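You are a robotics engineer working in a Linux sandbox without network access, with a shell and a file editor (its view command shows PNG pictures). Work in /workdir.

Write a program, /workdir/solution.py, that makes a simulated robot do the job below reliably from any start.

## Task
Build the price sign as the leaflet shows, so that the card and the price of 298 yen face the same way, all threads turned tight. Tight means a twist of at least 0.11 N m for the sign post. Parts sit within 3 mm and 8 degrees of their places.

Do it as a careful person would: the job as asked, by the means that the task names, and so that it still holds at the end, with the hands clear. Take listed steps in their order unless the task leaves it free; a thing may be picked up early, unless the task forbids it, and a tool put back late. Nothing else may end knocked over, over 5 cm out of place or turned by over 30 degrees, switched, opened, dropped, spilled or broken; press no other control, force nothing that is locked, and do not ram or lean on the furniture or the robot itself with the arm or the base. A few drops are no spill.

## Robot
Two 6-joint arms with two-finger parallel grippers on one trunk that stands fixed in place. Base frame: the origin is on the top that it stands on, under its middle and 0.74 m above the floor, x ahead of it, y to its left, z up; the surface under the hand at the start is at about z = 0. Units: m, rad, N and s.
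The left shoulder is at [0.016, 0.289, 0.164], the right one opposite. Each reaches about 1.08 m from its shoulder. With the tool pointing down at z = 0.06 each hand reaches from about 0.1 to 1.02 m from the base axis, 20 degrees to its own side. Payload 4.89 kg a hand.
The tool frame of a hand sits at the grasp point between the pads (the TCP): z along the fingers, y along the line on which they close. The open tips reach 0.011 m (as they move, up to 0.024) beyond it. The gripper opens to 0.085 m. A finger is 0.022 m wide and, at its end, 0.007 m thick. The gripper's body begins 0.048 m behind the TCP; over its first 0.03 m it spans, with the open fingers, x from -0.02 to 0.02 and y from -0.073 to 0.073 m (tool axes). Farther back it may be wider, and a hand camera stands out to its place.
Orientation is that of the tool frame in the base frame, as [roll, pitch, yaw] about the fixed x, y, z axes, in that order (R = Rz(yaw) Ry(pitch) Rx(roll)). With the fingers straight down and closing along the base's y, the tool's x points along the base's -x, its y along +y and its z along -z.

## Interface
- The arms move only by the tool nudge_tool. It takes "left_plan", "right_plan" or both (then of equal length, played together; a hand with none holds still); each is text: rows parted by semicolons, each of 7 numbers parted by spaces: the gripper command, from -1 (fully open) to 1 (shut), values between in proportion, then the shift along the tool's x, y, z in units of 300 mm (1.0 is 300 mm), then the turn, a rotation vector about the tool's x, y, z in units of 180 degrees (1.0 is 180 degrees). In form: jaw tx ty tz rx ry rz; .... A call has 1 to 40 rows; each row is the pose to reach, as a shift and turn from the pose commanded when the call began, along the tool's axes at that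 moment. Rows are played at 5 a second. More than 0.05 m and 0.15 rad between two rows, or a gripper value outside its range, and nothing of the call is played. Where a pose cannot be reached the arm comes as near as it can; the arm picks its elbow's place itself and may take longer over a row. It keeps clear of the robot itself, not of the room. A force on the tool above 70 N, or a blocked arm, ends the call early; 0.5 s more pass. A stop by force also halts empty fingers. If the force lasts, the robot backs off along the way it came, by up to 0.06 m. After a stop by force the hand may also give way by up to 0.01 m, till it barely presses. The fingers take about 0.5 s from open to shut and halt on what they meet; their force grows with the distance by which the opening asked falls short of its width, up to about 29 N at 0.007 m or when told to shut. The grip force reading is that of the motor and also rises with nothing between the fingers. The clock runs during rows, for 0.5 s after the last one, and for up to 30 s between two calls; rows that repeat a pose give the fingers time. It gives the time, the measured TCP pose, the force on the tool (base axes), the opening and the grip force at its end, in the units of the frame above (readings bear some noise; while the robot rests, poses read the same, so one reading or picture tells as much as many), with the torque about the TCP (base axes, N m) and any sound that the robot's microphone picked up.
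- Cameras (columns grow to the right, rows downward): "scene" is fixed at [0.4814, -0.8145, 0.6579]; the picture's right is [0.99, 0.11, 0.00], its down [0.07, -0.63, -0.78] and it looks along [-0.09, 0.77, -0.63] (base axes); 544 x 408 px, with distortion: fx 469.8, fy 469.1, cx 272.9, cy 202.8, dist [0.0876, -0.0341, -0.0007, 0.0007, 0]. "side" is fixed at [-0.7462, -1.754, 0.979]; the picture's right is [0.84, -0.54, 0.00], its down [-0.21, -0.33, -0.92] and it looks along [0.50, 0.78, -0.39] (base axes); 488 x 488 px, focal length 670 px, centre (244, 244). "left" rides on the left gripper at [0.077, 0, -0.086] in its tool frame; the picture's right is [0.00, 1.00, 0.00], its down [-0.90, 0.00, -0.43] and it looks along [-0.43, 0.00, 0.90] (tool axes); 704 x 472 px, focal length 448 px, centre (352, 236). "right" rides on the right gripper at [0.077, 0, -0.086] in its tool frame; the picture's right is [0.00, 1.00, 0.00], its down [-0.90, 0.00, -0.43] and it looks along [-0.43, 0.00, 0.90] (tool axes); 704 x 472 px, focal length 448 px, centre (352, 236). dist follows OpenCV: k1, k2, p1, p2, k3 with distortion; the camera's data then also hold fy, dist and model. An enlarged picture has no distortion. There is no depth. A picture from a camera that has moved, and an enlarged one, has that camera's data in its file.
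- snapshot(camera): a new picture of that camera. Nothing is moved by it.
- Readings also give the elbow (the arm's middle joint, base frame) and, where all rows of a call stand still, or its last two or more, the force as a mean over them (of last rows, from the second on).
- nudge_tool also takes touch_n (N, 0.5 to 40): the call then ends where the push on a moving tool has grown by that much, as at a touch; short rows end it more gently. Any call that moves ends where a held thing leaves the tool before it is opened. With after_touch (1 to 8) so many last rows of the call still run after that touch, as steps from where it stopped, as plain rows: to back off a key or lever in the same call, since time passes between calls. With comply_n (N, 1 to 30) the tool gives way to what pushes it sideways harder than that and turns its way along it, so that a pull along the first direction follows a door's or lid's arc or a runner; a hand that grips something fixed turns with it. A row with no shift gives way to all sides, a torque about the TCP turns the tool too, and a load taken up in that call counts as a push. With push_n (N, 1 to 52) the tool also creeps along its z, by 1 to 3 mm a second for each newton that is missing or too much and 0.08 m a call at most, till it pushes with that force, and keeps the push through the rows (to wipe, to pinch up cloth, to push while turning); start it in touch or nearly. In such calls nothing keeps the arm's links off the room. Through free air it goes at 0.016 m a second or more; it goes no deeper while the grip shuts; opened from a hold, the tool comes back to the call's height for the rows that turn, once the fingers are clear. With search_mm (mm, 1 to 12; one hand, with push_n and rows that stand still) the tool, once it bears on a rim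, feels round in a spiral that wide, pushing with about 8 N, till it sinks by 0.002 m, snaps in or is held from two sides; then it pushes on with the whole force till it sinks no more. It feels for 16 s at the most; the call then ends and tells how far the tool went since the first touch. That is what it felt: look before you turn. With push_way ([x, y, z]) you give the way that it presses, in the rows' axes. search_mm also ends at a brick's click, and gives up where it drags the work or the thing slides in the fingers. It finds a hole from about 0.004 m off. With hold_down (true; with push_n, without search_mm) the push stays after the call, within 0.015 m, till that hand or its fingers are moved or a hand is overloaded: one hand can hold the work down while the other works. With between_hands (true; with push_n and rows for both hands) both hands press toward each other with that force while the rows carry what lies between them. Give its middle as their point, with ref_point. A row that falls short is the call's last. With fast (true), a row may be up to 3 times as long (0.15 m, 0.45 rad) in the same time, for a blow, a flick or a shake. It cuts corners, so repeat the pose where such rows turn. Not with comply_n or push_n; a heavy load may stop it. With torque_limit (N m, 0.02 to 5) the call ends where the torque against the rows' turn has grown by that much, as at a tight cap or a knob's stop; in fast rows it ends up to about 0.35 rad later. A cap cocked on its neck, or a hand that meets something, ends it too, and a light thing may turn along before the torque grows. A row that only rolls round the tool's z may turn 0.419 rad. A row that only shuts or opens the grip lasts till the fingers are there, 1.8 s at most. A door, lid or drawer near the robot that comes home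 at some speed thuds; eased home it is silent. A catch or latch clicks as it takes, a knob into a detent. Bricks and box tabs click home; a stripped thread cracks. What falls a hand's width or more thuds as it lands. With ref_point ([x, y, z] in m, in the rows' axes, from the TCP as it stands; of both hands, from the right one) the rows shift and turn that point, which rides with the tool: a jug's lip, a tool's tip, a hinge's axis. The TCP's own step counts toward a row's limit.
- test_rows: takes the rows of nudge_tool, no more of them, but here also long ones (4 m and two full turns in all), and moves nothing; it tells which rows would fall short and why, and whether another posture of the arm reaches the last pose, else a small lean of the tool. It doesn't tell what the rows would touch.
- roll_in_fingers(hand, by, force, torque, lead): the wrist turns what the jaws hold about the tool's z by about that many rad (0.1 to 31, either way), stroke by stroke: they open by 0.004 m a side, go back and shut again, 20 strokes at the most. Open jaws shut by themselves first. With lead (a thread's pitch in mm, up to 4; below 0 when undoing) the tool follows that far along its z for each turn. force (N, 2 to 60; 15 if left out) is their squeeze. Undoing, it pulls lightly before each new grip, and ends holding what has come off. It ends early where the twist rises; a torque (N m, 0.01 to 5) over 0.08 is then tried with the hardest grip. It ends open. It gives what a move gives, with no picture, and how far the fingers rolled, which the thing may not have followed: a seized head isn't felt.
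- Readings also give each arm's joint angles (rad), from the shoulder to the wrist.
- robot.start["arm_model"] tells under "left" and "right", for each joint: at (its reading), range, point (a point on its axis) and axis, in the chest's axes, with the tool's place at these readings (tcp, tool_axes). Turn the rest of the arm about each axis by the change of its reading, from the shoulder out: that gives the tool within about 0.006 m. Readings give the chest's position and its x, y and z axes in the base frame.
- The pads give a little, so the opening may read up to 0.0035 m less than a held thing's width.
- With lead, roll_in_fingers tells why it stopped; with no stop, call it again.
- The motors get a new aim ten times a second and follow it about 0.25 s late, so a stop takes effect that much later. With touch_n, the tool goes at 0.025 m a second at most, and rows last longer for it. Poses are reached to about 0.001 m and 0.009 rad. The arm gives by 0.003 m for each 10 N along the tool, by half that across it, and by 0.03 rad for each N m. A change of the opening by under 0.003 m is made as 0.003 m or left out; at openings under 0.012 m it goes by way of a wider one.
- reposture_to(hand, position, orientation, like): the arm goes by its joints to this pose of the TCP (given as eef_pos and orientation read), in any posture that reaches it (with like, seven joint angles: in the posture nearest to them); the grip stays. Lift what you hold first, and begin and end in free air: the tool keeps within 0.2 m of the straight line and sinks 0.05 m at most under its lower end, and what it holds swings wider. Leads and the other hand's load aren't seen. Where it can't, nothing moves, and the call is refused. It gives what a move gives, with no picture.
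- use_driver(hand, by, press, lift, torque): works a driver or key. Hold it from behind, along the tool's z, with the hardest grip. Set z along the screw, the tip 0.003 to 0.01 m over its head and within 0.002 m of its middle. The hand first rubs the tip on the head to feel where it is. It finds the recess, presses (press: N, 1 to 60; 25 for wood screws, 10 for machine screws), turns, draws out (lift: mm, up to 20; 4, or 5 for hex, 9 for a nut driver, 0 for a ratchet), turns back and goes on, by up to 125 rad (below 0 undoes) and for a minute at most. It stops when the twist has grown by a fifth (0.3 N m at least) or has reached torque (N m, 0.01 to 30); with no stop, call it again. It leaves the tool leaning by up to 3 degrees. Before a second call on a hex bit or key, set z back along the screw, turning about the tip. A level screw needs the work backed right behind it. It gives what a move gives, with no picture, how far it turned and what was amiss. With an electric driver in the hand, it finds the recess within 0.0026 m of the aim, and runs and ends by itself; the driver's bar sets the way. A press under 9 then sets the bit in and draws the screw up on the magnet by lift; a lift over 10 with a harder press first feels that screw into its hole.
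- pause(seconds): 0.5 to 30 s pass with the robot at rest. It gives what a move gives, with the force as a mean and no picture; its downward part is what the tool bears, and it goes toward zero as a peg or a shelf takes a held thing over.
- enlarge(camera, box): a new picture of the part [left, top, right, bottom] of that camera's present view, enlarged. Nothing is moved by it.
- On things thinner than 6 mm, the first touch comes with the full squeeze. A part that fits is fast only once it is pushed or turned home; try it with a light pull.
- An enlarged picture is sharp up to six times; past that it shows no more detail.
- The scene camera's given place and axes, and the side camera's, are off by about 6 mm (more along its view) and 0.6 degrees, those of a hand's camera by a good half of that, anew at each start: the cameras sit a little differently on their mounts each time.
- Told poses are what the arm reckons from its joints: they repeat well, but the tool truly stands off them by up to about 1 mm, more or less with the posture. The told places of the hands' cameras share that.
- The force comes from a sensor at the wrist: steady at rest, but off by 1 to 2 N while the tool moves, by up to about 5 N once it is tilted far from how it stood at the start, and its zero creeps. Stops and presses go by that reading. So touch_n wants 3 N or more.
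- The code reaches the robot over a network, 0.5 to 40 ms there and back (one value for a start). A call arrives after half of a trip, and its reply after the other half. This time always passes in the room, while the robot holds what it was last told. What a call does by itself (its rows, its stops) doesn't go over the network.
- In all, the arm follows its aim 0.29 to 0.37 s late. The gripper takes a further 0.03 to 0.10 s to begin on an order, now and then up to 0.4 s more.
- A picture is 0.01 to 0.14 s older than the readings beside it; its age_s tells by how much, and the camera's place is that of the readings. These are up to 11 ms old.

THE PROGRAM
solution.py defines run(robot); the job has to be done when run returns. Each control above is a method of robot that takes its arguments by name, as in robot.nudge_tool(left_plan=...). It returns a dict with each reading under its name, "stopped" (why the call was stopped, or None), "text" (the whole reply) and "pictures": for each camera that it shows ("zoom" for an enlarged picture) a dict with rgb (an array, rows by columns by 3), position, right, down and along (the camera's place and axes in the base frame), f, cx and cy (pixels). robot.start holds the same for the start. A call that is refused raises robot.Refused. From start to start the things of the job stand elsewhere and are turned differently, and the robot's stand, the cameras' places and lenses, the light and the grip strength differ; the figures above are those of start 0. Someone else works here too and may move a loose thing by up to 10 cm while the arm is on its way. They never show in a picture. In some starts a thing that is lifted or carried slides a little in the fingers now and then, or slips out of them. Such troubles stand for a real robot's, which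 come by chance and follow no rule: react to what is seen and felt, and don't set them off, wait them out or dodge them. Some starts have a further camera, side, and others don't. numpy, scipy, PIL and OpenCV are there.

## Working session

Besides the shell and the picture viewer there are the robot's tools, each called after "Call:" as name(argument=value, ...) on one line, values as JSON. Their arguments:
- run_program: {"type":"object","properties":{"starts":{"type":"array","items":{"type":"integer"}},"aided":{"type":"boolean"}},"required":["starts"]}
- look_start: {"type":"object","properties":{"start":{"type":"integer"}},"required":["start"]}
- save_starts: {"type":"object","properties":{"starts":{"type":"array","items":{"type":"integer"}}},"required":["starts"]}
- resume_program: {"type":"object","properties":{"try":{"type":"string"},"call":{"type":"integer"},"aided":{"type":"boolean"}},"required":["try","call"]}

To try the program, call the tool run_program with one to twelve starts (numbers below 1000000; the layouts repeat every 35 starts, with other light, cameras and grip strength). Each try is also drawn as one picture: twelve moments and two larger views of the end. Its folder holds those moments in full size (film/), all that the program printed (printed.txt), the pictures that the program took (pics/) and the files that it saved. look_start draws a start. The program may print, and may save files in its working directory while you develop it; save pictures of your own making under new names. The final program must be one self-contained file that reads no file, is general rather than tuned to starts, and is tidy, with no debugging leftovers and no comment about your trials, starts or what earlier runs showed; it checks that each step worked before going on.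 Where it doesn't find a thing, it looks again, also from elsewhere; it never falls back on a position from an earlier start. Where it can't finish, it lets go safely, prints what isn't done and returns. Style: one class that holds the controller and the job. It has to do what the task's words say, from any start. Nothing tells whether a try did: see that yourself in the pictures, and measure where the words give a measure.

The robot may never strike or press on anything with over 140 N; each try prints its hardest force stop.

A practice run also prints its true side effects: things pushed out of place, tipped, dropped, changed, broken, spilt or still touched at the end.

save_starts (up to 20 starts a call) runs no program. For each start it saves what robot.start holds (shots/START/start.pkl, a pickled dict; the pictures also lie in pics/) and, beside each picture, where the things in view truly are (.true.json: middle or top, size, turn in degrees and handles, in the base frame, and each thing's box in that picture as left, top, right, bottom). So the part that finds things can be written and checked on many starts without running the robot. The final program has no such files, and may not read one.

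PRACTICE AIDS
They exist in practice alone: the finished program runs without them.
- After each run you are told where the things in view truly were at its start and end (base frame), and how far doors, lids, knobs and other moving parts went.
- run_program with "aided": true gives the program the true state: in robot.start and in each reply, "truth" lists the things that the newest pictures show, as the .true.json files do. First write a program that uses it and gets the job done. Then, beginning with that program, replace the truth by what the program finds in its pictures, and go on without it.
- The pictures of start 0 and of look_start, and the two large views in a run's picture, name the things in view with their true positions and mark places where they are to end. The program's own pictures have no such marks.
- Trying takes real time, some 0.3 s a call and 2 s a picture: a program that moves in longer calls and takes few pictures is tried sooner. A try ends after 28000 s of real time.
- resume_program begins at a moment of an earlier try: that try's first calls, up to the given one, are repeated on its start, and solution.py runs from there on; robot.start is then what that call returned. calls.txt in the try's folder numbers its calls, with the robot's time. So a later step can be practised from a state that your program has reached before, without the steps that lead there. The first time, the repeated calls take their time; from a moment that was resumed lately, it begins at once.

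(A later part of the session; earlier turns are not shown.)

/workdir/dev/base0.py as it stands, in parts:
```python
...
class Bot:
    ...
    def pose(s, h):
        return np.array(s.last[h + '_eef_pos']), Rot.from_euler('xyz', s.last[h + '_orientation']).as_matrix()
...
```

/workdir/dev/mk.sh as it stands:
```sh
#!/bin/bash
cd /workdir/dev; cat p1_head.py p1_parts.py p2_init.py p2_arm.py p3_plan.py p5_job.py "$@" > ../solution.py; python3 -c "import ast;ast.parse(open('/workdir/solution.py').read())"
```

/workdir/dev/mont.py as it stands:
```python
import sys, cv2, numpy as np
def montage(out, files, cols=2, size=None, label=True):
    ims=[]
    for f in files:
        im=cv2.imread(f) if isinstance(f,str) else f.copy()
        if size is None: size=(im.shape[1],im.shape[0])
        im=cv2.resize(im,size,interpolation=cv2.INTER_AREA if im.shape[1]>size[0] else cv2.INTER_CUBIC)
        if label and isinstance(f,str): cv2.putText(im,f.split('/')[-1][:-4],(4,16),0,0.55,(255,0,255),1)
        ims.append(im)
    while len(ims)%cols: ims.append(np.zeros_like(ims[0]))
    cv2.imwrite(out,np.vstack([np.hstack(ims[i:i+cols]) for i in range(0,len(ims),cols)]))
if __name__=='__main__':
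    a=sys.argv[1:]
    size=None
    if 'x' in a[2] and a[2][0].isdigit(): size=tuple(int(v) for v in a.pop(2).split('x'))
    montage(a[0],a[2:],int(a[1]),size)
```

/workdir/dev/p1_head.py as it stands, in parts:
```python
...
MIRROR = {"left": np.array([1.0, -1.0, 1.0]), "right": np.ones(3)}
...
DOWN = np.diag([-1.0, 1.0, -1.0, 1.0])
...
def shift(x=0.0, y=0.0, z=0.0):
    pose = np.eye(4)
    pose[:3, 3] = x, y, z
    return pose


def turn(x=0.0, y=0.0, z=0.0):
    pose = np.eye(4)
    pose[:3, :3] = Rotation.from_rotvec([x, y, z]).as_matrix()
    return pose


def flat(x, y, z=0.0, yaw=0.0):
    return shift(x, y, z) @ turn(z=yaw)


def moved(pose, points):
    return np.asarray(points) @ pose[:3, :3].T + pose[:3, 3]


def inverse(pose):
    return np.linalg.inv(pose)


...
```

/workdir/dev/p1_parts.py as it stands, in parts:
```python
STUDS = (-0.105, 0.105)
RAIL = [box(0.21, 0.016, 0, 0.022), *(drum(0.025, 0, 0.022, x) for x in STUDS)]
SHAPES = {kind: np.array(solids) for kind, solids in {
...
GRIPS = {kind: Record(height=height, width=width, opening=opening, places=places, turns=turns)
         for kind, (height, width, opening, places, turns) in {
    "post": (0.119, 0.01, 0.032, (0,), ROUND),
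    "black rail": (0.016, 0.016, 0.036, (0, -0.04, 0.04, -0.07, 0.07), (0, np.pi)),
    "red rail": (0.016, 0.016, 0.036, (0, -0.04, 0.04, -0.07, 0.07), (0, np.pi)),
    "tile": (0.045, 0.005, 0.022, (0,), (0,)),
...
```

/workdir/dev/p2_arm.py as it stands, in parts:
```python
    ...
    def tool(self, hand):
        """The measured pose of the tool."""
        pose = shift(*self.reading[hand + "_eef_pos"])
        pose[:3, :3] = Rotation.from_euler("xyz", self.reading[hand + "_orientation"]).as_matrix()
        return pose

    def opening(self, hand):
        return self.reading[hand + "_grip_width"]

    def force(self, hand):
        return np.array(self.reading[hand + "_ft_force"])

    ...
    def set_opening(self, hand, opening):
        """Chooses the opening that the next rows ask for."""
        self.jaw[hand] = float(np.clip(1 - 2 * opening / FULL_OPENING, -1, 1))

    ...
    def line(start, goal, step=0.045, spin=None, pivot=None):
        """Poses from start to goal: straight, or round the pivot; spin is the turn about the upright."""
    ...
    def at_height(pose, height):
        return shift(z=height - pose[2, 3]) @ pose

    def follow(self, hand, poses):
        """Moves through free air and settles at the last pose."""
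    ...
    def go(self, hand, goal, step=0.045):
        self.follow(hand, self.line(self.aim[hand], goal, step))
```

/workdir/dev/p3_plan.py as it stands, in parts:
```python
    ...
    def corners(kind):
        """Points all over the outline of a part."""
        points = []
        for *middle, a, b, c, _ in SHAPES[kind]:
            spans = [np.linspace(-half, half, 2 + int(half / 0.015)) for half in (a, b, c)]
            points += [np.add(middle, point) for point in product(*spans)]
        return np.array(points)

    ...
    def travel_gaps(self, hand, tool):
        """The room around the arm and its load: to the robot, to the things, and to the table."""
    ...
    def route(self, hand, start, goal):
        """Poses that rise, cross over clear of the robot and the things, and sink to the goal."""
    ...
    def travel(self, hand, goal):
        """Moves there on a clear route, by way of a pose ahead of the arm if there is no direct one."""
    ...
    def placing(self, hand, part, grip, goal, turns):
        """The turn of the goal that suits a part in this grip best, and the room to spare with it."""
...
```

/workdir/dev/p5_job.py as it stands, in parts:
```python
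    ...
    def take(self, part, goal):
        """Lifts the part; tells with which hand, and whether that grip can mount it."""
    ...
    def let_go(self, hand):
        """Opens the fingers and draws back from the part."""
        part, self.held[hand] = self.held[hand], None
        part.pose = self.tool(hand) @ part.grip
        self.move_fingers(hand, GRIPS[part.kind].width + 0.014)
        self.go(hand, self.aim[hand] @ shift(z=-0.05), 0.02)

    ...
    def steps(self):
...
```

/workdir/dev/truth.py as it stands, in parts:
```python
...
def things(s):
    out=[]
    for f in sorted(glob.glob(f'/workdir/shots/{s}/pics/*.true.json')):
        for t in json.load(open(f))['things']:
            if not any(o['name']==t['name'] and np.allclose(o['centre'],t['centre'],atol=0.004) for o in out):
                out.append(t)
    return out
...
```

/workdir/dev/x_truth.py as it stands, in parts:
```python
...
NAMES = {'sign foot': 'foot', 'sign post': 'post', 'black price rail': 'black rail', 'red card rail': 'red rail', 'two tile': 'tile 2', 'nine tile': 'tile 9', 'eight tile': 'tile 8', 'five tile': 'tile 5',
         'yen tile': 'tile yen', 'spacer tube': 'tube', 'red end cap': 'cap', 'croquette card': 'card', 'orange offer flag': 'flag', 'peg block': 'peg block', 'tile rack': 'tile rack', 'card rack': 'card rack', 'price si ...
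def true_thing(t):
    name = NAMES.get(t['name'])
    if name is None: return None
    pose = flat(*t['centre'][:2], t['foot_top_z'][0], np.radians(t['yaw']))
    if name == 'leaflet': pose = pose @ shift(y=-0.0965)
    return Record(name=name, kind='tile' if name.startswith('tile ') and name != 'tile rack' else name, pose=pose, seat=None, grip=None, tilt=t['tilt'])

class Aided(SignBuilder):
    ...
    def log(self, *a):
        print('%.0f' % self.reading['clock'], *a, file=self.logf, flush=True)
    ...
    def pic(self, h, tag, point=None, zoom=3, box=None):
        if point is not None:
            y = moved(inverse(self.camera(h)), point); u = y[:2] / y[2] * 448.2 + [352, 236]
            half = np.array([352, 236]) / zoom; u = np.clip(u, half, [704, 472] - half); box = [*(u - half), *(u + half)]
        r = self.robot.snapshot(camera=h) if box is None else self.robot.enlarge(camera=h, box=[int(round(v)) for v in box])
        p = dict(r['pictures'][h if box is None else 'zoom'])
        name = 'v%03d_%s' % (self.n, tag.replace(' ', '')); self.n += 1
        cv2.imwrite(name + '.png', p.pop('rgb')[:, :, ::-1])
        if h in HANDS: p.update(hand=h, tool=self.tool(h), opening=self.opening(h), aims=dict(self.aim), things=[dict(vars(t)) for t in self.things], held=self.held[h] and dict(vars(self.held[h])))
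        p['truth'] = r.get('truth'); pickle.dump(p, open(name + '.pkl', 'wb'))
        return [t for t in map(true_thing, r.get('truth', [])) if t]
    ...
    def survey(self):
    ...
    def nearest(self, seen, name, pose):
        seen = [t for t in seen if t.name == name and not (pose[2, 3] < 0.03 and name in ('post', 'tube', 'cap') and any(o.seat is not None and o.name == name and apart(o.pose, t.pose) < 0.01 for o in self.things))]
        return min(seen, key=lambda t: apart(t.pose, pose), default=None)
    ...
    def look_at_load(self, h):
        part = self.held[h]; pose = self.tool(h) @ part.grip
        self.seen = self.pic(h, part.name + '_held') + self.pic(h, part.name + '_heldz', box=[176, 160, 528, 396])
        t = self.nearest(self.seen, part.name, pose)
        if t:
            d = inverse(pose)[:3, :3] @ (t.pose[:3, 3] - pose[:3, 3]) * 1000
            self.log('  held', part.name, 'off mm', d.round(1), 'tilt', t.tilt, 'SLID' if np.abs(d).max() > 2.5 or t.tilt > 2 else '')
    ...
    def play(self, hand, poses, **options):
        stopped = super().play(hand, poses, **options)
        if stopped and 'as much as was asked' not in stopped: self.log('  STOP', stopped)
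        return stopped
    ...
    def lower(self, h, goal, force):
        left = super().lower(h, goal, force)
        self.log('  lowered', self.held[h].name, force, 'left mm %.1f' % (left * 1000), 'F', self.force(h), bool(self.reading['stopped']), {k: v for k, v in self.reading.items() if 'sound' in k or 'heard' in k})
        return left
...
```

View /workdir/dev/m1.png

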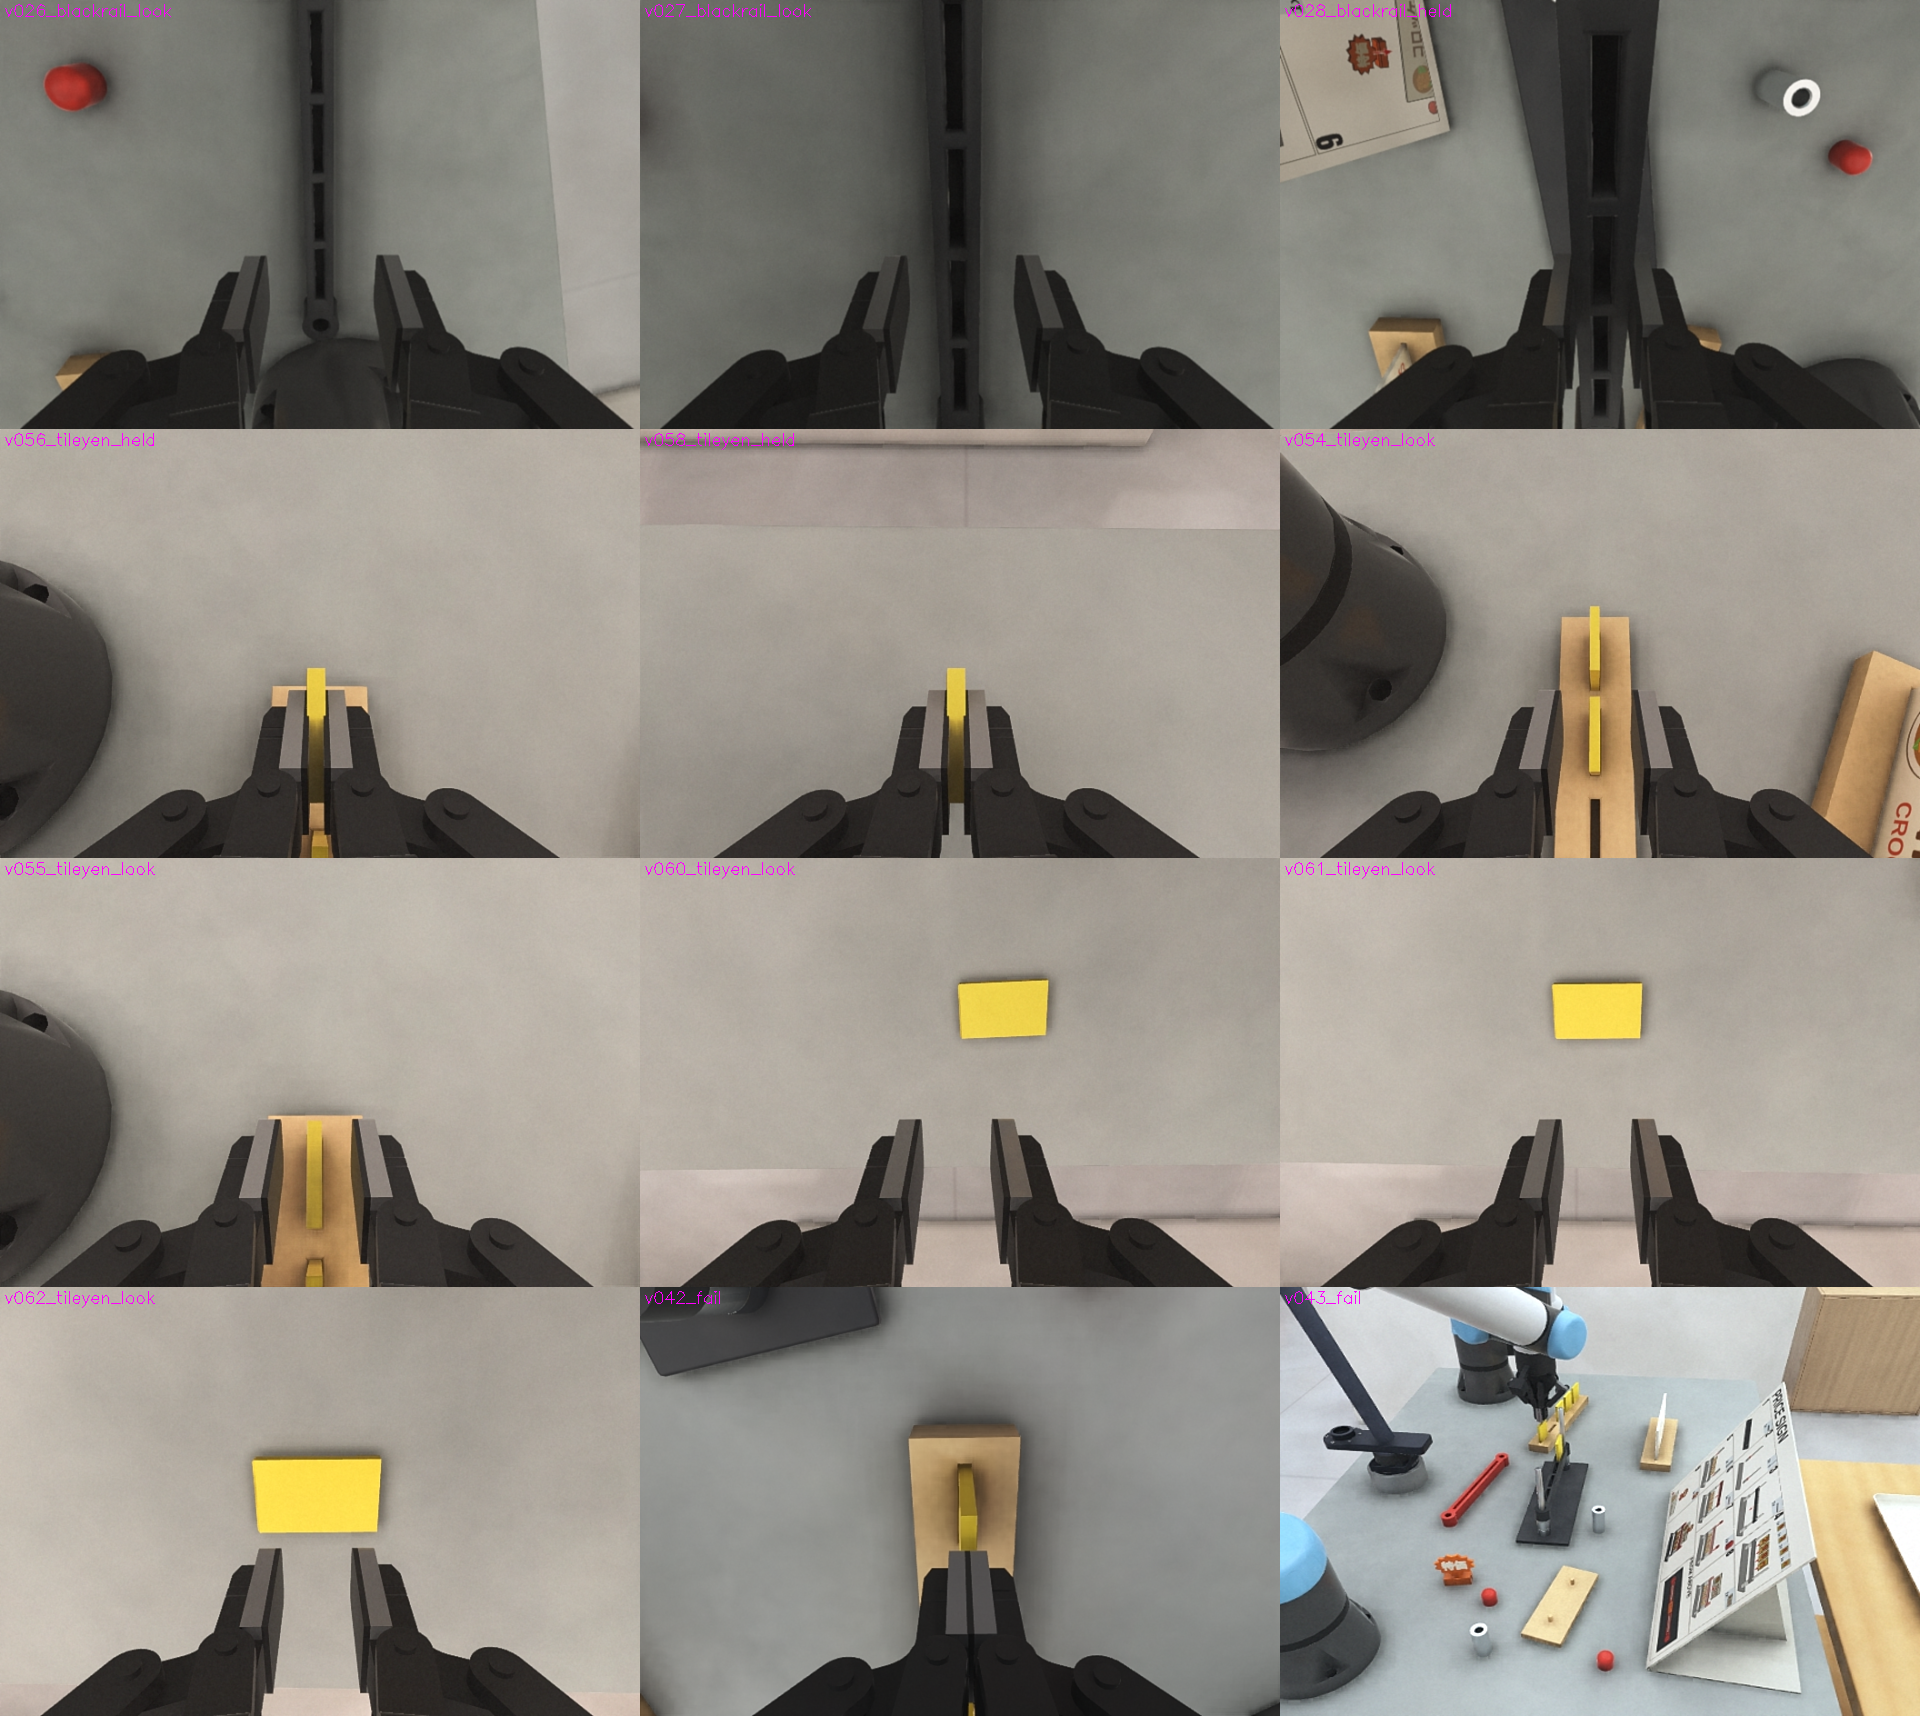

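```bash
cd /workdir && for s in 0 2 3; do grep -A4 'grasp black' runs/013_start$s/log.txt | cut -c1-100; done; grep -B1 -A3 'grasp red' runs/013_start2/log.txt;  grep -A4 'grasp flag\|grasp card\|grasp cap' runs/013_start2/log.txt | grep 'hold\|held'; sed -n 72,84p runs/013_start1/calls.txt
cat > dev/x_rail.py <<'EOF'
def run(robot):
    import glob
    b = Aided(robot); h = 'right'; b.jaw[h] = 1.0
    b.things = [Record(**t) for t in THINGS]; b.sign = [t for t in b.things if t.name == 'foot'][0]
    part = [t for t in b.things if t.name == 'black rail'][0]; part.grip = inverse(shift(z=-0.03) @ b.tool(h)) @ part.pose; b.held[h] = part
    b.log(b.tool(h)[:3, 3], b.opening(h)); b.look_at_load(h)
    seat = shift(z=0.05); a, g = b.placing(h, part, part.grip, b.sign.pose @ seat, (0, np.pi))
    poses = b.route(h, b.aim[h], shift(z=0.141) @ b.sign.pose @ seat @ turn(z=a) @ inverse(part.grip))
    for i in range(0, len(poses), 4):
        b.follow(h, poses[i:i + 4]); t = b.nearest(b.pic('scene', 'scene'), 'black rail', b.tool(h))
        b.log(i, b.tool(h)[:3, 3], b.travel_gaps(h, b.aim[h]).round(3), b.opening(h), b.force(h), b.reading[h + '_torque'], t and (t.tilt, (t.pose[:3, 3] - (b.tool(h) @ part.grip)[:3, 3]).round(3)))
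EOF
python3 - <<'EOF'
import pickle,glob,numpy as np
p=pickle.load(open(sorted(glob.glob('/workdir/runs/013_start1/*blackrail_look.pkl'))[-1],'rb'))
open('/workdir/dev/t0.py','w').write('THINGS = ['+','.join("dict(name=%r,kind=%r,seat=None,pose=np.array(%r))"%(t['name'],t['kind'],t['pose'].tolist()) for t in p['things'])+']\n')
EOF
dev/mk.sh x_truth.py t0.py x_rail.py
```

```text
241 grasp black rail right tilt 0 x 0.000 gap 0.025 park -1.5 direct
255   hold 0.0172 28.4
257   hold 0.0172 29.1
262   hold 0.0172 28.9
265   held black rail off mm [-0.2  0.1  0.4] tilt 1 
248 grasp black rail right tilt 0 x -0.000 gap 0.025 park -1.5 direct
260   hold 0.0171 23.7
262   hold 0.0171 23.9
267   hold 0.0171 23.7
269   held black rail off mm [0.6 0.2 0.1] tilt 0 
240 grasp black rail right tilt 0 x 0.000 gap 0.025 park -0.9 direct
250   hold 0.0172 39.8
252   hold 0.0168 39.6
256   hold 0.0168 39.7
256   held black rail off mm [-0.1  0.1 -0.1] tilt 0 
454   SEATED tube in sign [0.105 0.    0.072] yaw -60 tilt 0
454 grasp red rail left tilt 0 x -0.000 gap 0.025 park -0.9 direct
464   hold 0.0171 23.4
466   hold 0.0171 23.4
470   hold 0.0171 23.9
492   hold 0.0221 23.9
494   hold 0.0221 24.1
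501   hold 0.0221 23.6
503   held cap off mm [ 0.2  0.7 -0.6] tilt 1 
523   hold 0.0221 23.9
524   hold 0.0221 23.7
529   hold 0.0221 23.9
529   held cap off mm [-0.3 -0.3 -0. ] tilt 1 
546   hold 0.0039 20.3
547   hold 0.0039 20.2
553   hold 0.0039 20.3
553   held card off mm [ 0.3 -0.4 -0.3] tilt 0 
572   hold 0.0039 20.1
574   hold 0.0039 20.3
580   hold 0.0039 20.2
580   held flag off mm [-1.  -0.  -0.5] tilt 0 
72 276.0 s nudge_tool
73 276.0 s snapshot
74 276.0 s enlarge
75 277.7 s nudge_tool
76 277.8 s snapshot
77 281.0 s nudge_tool
78 285.1 s nudge_tool
79 285.1 s snapshot
80 287.3 s nudge_tool
81 289.2 s nudge_tool
82 290.4 s nudge_tool
83 290.4 s snapshot
84 297.2 s nudge_tool
```

Call:
resume_program(try="013_start1", call=71, aided=true)

```text
start 1: the program crashed; ended at 275 s after 2 calls; force stops 0; side effects: sign rail price is still touched; picture: runs/014_start1/film.png
truly, at the start (base frame, m): spacer tube middle [0.141, -0.2, 0.026], turned -151.0 degrees; red end cap middle [0.122, 0.128, 0.013], turned 9.0 degrees; spacer tube middle [0.187, 0.076, 0.026], turned -74.0 degrees; red end cap middle [0.381, -0.367, 0.013], turned -15.0 degrees; black price rail middle [0.015, 0.214, 0.011], turned 72.0 degrees; red card rail middle [0.207, -0.197, 0.011], turned -89.0 degrees; eight tile middle [0.249, 0.43, 0.034], turned -102.0 degrees; two tile middle [0.238, 0.381, 0.034], turned -102.0 degrees; nine tile middle [0.228, 0.332, 0.034], turned -102.0 degrees; croquette card middle [0.502, 0.392, 0.051], turned -92.0 degrees; orange offer flag middle [0.349, -0.306, 0.033], turned 156.0 degrees; sign post middle [0.34, -0.088, 0.088], turned 83.0 degrees; sign post middle [0.33, -0.167, 0.088], turned 83.0 degrees;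 price sign leaflet middle [0.531, -0.1, 0.133], turned -88.0 degrees; card rack middle [0.503, 0.392, 0.01], turned -92.0 degrees; peg block middle [0.335, -0.127, 0.012], turned -97.0 degrees
truly, at the end (base frame, m): spacer tube middle [0.141, -0.2, 0.026], turned -151.0 degrees; red end cap middle [0.122, 0.128, 0.013], turned 9.0 degrees; spacer tube middle [0.187, 0.076, 0.026], turned -74.0 degrees; red end cap middle [0.381, -0.367, 0.013], turned -15.0 degrees; black price rail middle [0.311, 0.107, 0.203], turned 89.0 degrees; red card rail middle [0.207, -0.197, 0.011], turned -89.0 degrees; yen tile middle [0.27, 0.527, 0.034], turned -102.0 degrees; eight tile middle [0.249, 0.43, 0.034], turned -102.0 degrees; two tile middle [0.238, 0.381, 0.034], turned -102.0 degrees; nine tile middle [0.228, 0.332, 0.034], turned -102.0 degrees; croquette card middle [0.502, 0.392, 0.051], turned -92.0 degrees; orange offer flag middle [0.349, -0.306, 0.033], turned 156.0 degrees; sign post middle [0.309, 0.22, 0.086], turned 140.0 degrees; sign post middle [0.333, 0.011, 0.086], turned 103.0 degrees; sign foot middle [0.321, 0.116, 0.011], turned -84.0 degrees; peg block middle [0.335, -0.127, 0.012], turned -97.0 degrees
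Traceback (most recent call last):
  File "solution.py", line 735, in run
    for i in range(0, len(poses), 4):
                      ~~~^^^^^^^
TypeError: object of type 'NoneType' has no len()
```

```bash
cd /workdir && d=$(ls -d runs/* | tail -1); cat $d/log.txt | cut -c1-200; cat $d/printed.txt | tail -5; sed -n 68,72p runs/013_start1/calls.txt
```

```text
275 [0.3107 0.1062 0.2229] 0.0171
275   held black rail off mm [ -10.3 -314.6  126. ] tilt 18 SLID
  File "solution.py", line 735, in run
    for i in range(0, len(poses), 4):
                      ~~~^^^^^^^
TypeError: object of type 'NoneType' has no len()
68 262.9 s nudge_tool
69 264.2 s nudge_tool
70 266.2 s nudge_tool
71 274.9 s nudge_tool
72 276.0 s nudge_tool
```

Call:
resume_program(try="013_start1", call=70, aided=true)

```text
start 1: the program ran to its end; ended at 274 s after 12 calls; force stops 0; side effects: sign rail price is still touched; picture: runs/015_start1/film.png
truly, at the start (base frame, m): spacer tube middle [0.141, -0.2, 0.026], turned -151.0 degrees; red end cap middle [0.122, 0.128, 0.013], turned 9.0 degrees; spacer tube middle [0.187, 0.076, 0.026], turned -74.0 degrees; red end cap middle [0.381, -0.367, 0.013], turned -15.0 degrees; black price rail middle [0.015, 0.214, 0.011], turned 72.0 degrees; red card rail middle [0.207, -0.197, 0.011], turned -89.0 degrees; eight tile middle [0.249, 0.43, 0.034], turned -102.0 degrees; two tile middle [0.238, 0.381, 0.034], turned -102.0 degrees; nine tile middle [0.228, 0.332, 0.034], turned -102.0 degrees; croquette card middle [0.502, 0.392, 0.051], turned -92.0 degrees; orange offer flag middle [0.349, -0.306, 0.033], turned 156.0 degrees; sign post middle [0.34, -0.088, 0.088], turned 83.0 degrees; sign post middle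 [0.33, -0.167, 0.088], turned 83.0 degrees; price sign leaflet middle [0.531, -0.1, 0.133], turned -88.0 degrees; card rack middle [0.503, 0.392, 0.01], turned -92.0 degrees; peg block middle [0.335, -0.127, 0.012], turned -97.0 degrees
truly, at the end (base frame, m): spacer tube middle [0.141, -0.2, 0.026], turned -151.0 degrees; red end cap middle [0.122, 0.128, 0.013], turned 9.0 degrees; spacer tube middle [0.187, 0.076, 0.026], turned -74.0 degrees; red end cap middle [0.381, -0.367, 0.013], turned -15.0 degrees; black price rail middle [0.31, 0.108, 0.198], turned 91.0 degrees; red card rail middle [0.207, -0.197, 0.011], turned -89.0 degrees; yen tile middle [0.27, 0.527, 0.034], turned -102.0 degrees; eight tile middle [0.249, 0.43, 0.034], turned -102.0 degrees; two tile middle [0.238, 0.381, 0.034], turned -102.0 degrees; nine tile middle [0.228, 0.332, 0.034], turned -102.0 degrees; croquette card middle [0.502, 0.392, 0.051], turned -92.0 degrees; orange offer flag middle [0.349, -0.306, 0.033], turned 156.0 degrees; sign post middle [0.317, 0.215, 0.089], turned 133.0 degrees; sign post middle [0.318, 0.005, 0.089], turned 97.0 degrees; sign foot middle [0.311, 0.11, 0.014], turned -90.0 degrees; peg block middle [0.335, -0.127, 0.012], turned -97.0 degrees
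```

```bash
cd /workdir && d=$(ls -d runs/* | tail -1); cat $d/log.txt | cut -c1-200; cat $d/printed.txt | tail -5
```

```text
266 [0.0147 0.2123 0.0567] 0.0168
266   held black rail off mm [ -1.   -0.3 -17. ] tilt 7 SLID
268 0 [0.0142 0.212  0.1394] [0.017 0.139 0.11 ] 0.0168 [ 0.   0.5 -1.6] [-0.07, 0.01, 0.0] (19, array([ 0.   , -0.001, -0.043]))
270 4 [0.0728 0.1907 0.1641] [0.012 0.119 0.137] 0.0168 [ 0.3 -0.2 -1. ] [0.03, 0.04, 0.01] (20, array([ 0.   , -0.002, -0.044]))
272 8 [0.1918 0.1486 0.1907] [0.018 0.093 0.164] 0.0168 [ 0.   0.3 -1. ] [-0.06, 0.0, 0.0] (20, array([ 0.   , -0.002, -0.044]))
273 12 [0.297  0.1117 0.2149] [0.082 0.027 0.188] 0.0168 [-4.   0.3 -0.9] [0.01, 0.17, 0.38] (20, array([ 0.001, -0.001, -0.043]))
274 16 [0.3096 0.1075 0.218 ] [0.092 0.03  0.191] 0.0171 [-4.   0.2 -1.1] [0.12, 0.16, 0.38] (20, array([ 0.001, -0.001, -0.044]))
```

```bash
cd /workdir && d=runs/013_start2; python3 dev/mont.py dev/m1.png 4 480x322 $d/v*flag_*.png $d/v*card_{look,held,in,after}.png $(ls $d/v*redrail_held.png $d/v*cap_held.png $d/v*tube_held.png $d/v*tile8_held.png | head -6 | sed -n '1p;3p;4p;5p')
```

```text
(no output)
```

View /workdir/dev/m1.png

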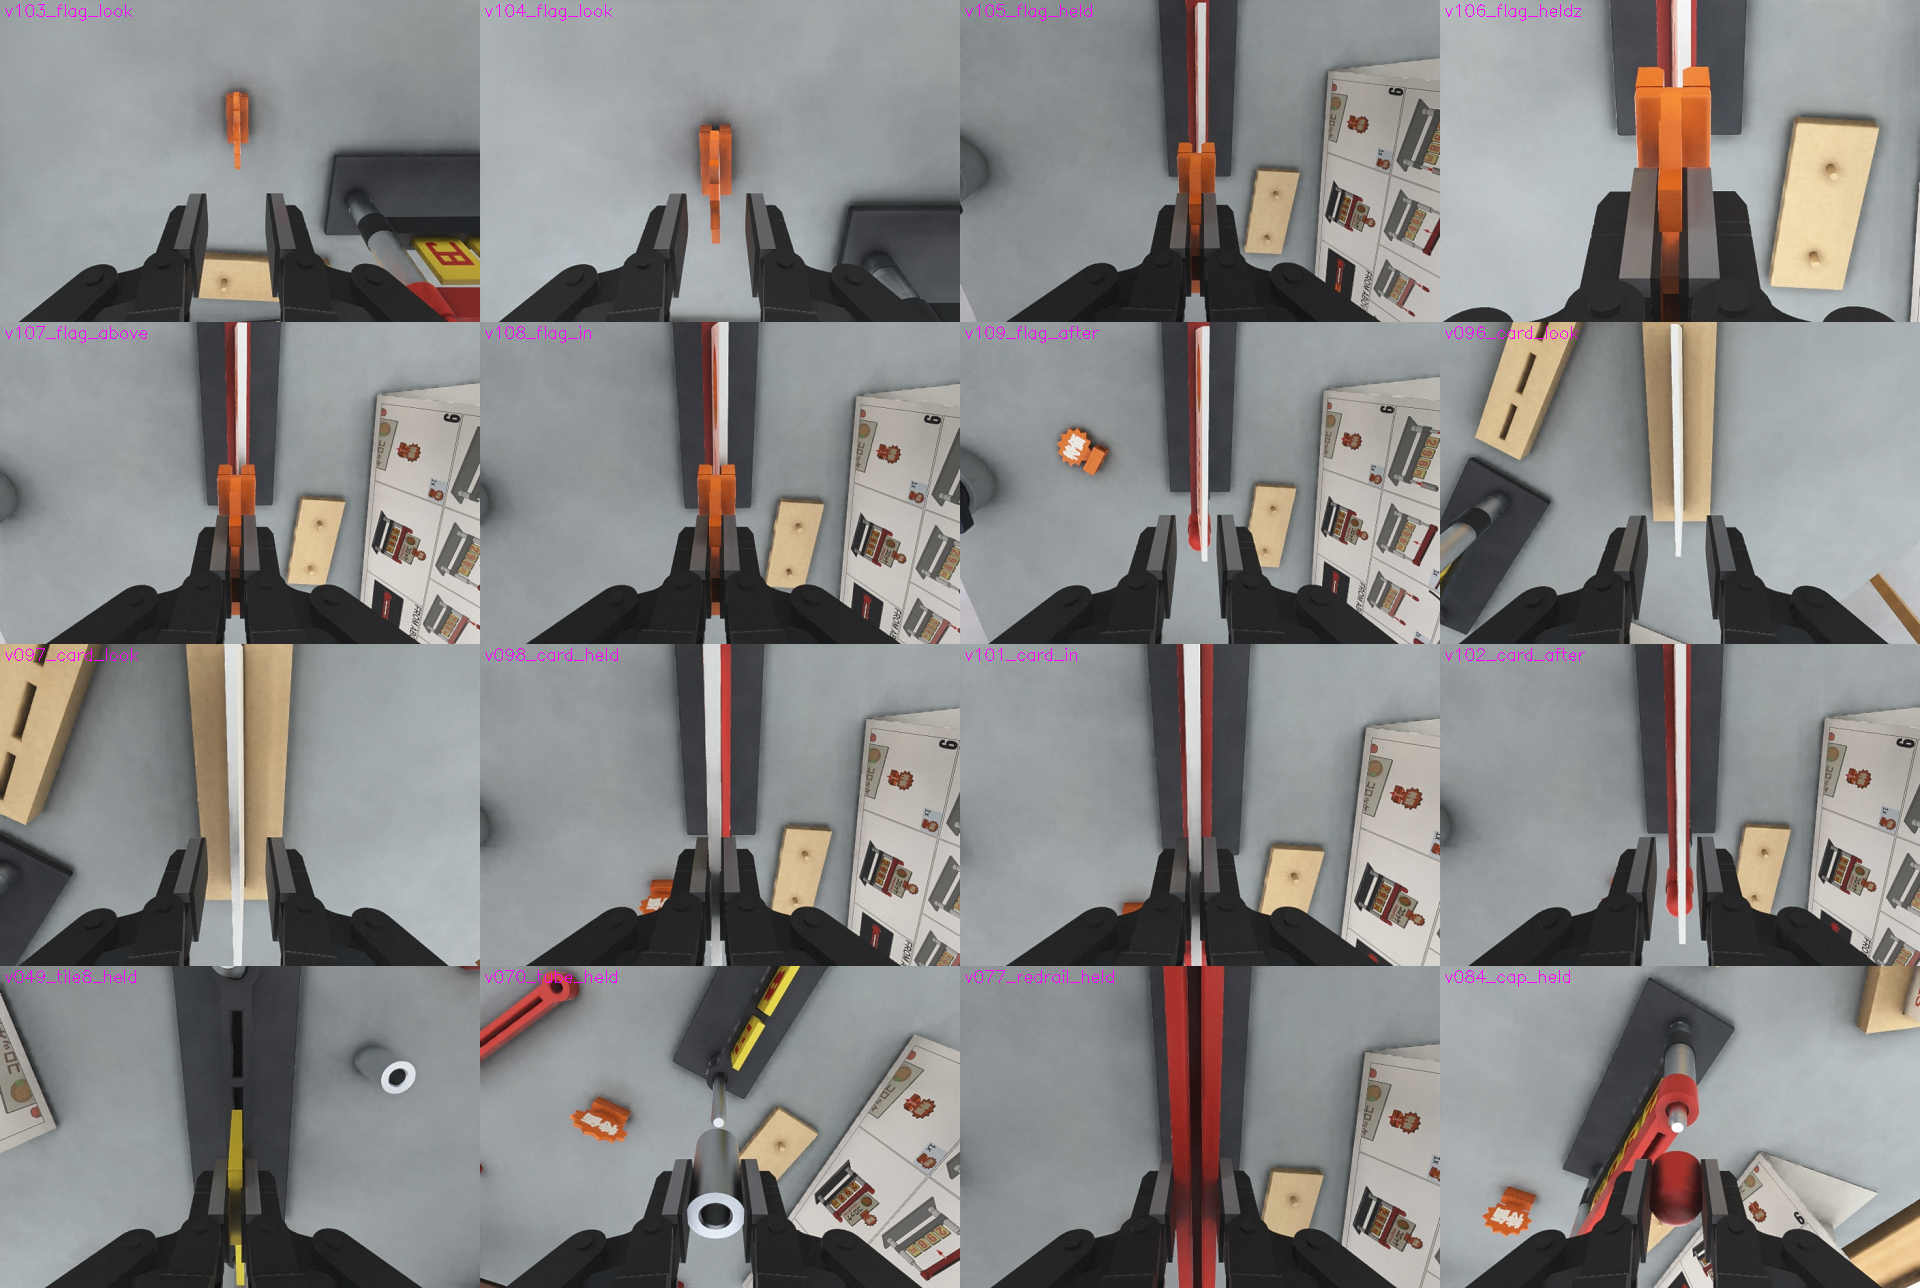

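```bash
cd /workdir && sed -i 's/"black rail": (0.016, 0.016/"black rail": (0.016, 0.017/; s/"red rail": (0.016, 0.016/"red rail": (0.016, 0.017/; s/box(0.21, 0.016, 0, 0.022)/box(0.21, 0.017, 0, 0.022)/' dev/p1_parts.py && cat > dev/x_carry.py <<'EOF'
class Carry(Aided):
    def truth_of(self, h, part, tag, near):
        self.pic(h, part.name + '_' + tag); T = self.last_truth
        ts = [t for t in T if NAMES.get(t['name']) == part.name]
        if not ts:
            self.pic('scene', 'scene'); ts = [t for t in self.last_truth if NAMES.get(t['name']) == part.name]
        return min(ts, key=lambda t: np.linalg.norm(t['centre'] - near), default=None)
    def report(self, h, part, tag):
        mid = moved(self.tool(h) @ part.grip, [0, 0, self.corners(part.kind)[:, 2].max() / 2]); t = self.truth_of(h, part, tag, mid)
        if t is None: self.log('  ', tag, 'unseen'); return False
        d = (self.tool(h) @ part.grip)[:3, :3].T @ (t['centre'] - mid) * 1000; d0 = (self.tool(h)[:3, :3].T @ (t['centre'] - mid) * 1000)
        bad = np.abs(d).max() > 2.2 or t['tilt'] > 2
        if bad: self.log('  SLID', part.name, tag, 'toolframe mm', d0.round(0), 'tilt', t['tilt'], 'w', self.opening(h))
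        return np.abs(d).max() > 5 or t['tilt'] > 4
    def build(self):
        self.survey()
        for name, seat, entry in self.steps():
            part = [thing for thing in self.things if thing.name == name and not hasattr(thing, 'done')]
            if not part: continue
            part = part[0]; part.done = True
            for attempt in range(2):
                try:
                    stage = 'take'; h, direct = self.take(part, self.sign.pose @ seat); home = part.pose; stage = 'lifted'
                    bad = self.report(h, part, 'held'); back = self.aim[h]; stage = 'carry'
                    self.travel(h, flat(0.33, 0.03, 0.36 if name == 'post' else 0.3, 0.7 * MIRROR[h][1]) @ DOWN @ inverse(part.grip @ DOWN)[:, :] @ DOWN @ DOWN if False else shift(0.33 - back[0, 3], 0.03 - back[1, 3], 0.33 - back[2, 3]) @ back)
                    bad = self.report(h, part, 'held'); stage = 'return'
                    if not bad:
                        self.travel(h, back); bad = self.report(h, part, 'held'); stage = 'put'
                    if bad:
                        self.travel(h, shift(0.52 - self.aim[h][0, 3], 0.52 * (h == 'left') - 0.5 * (h == 'right') - self.aim[h][1, 3], 0.2 - self.aim[h][2, 3]) @ self.aim[h])
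                        self.play(h, self.line(self.aim[h], self.at_height(self.aim[h], 0.03), 0.005), touch_n=4); self.let_go(h); self.things.remove(part); break
                    self.lower(h, home, 6); self.let_go(h); part.pose = home
                    break
                except Trouble as e:
                    h = self.busy; self.robot.pause(seconds=1.5); t = self.truth_of(h, part, 'lost', part.pose[:3, 3]); self.held[h] = None
                    self.log('  TROUBLE', name, stage, str(e)[:95], 'tool', self.tool(h)[:3, 3].round(3), 'was', part.pose[:3, 3].round(3), 'now', t and (t['centre'], t['tilt']))
                    self.set_opening(h, GRIPS[part.kind].opening); self.go(h, shift(z=0.03) @ self.aim[h] @ shift(z=-0.06))
                    if t is None or t['tilt'] > 5: break
                    part.pose = true_thing(t).pose
def run(robot):
    b = Carry(robot)
    try: b.build()
    except Exception: b.log('FAIL', traceback.format_exc().splitlines()[-1], [l.split(', in ')[-1] for l in traceback.format_exc().splitlines() if ', in ' in l])
EOF
sed -i "s/        p\['truth'\] = r.get('truth'); pickle.dump/        self.last_truth = p['truth'] = r.get('truth'); pickle.dump/" dev/x_truth.py; dev/mk.sh x_truth.py x_carry.py
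```

```text
(no output)
```

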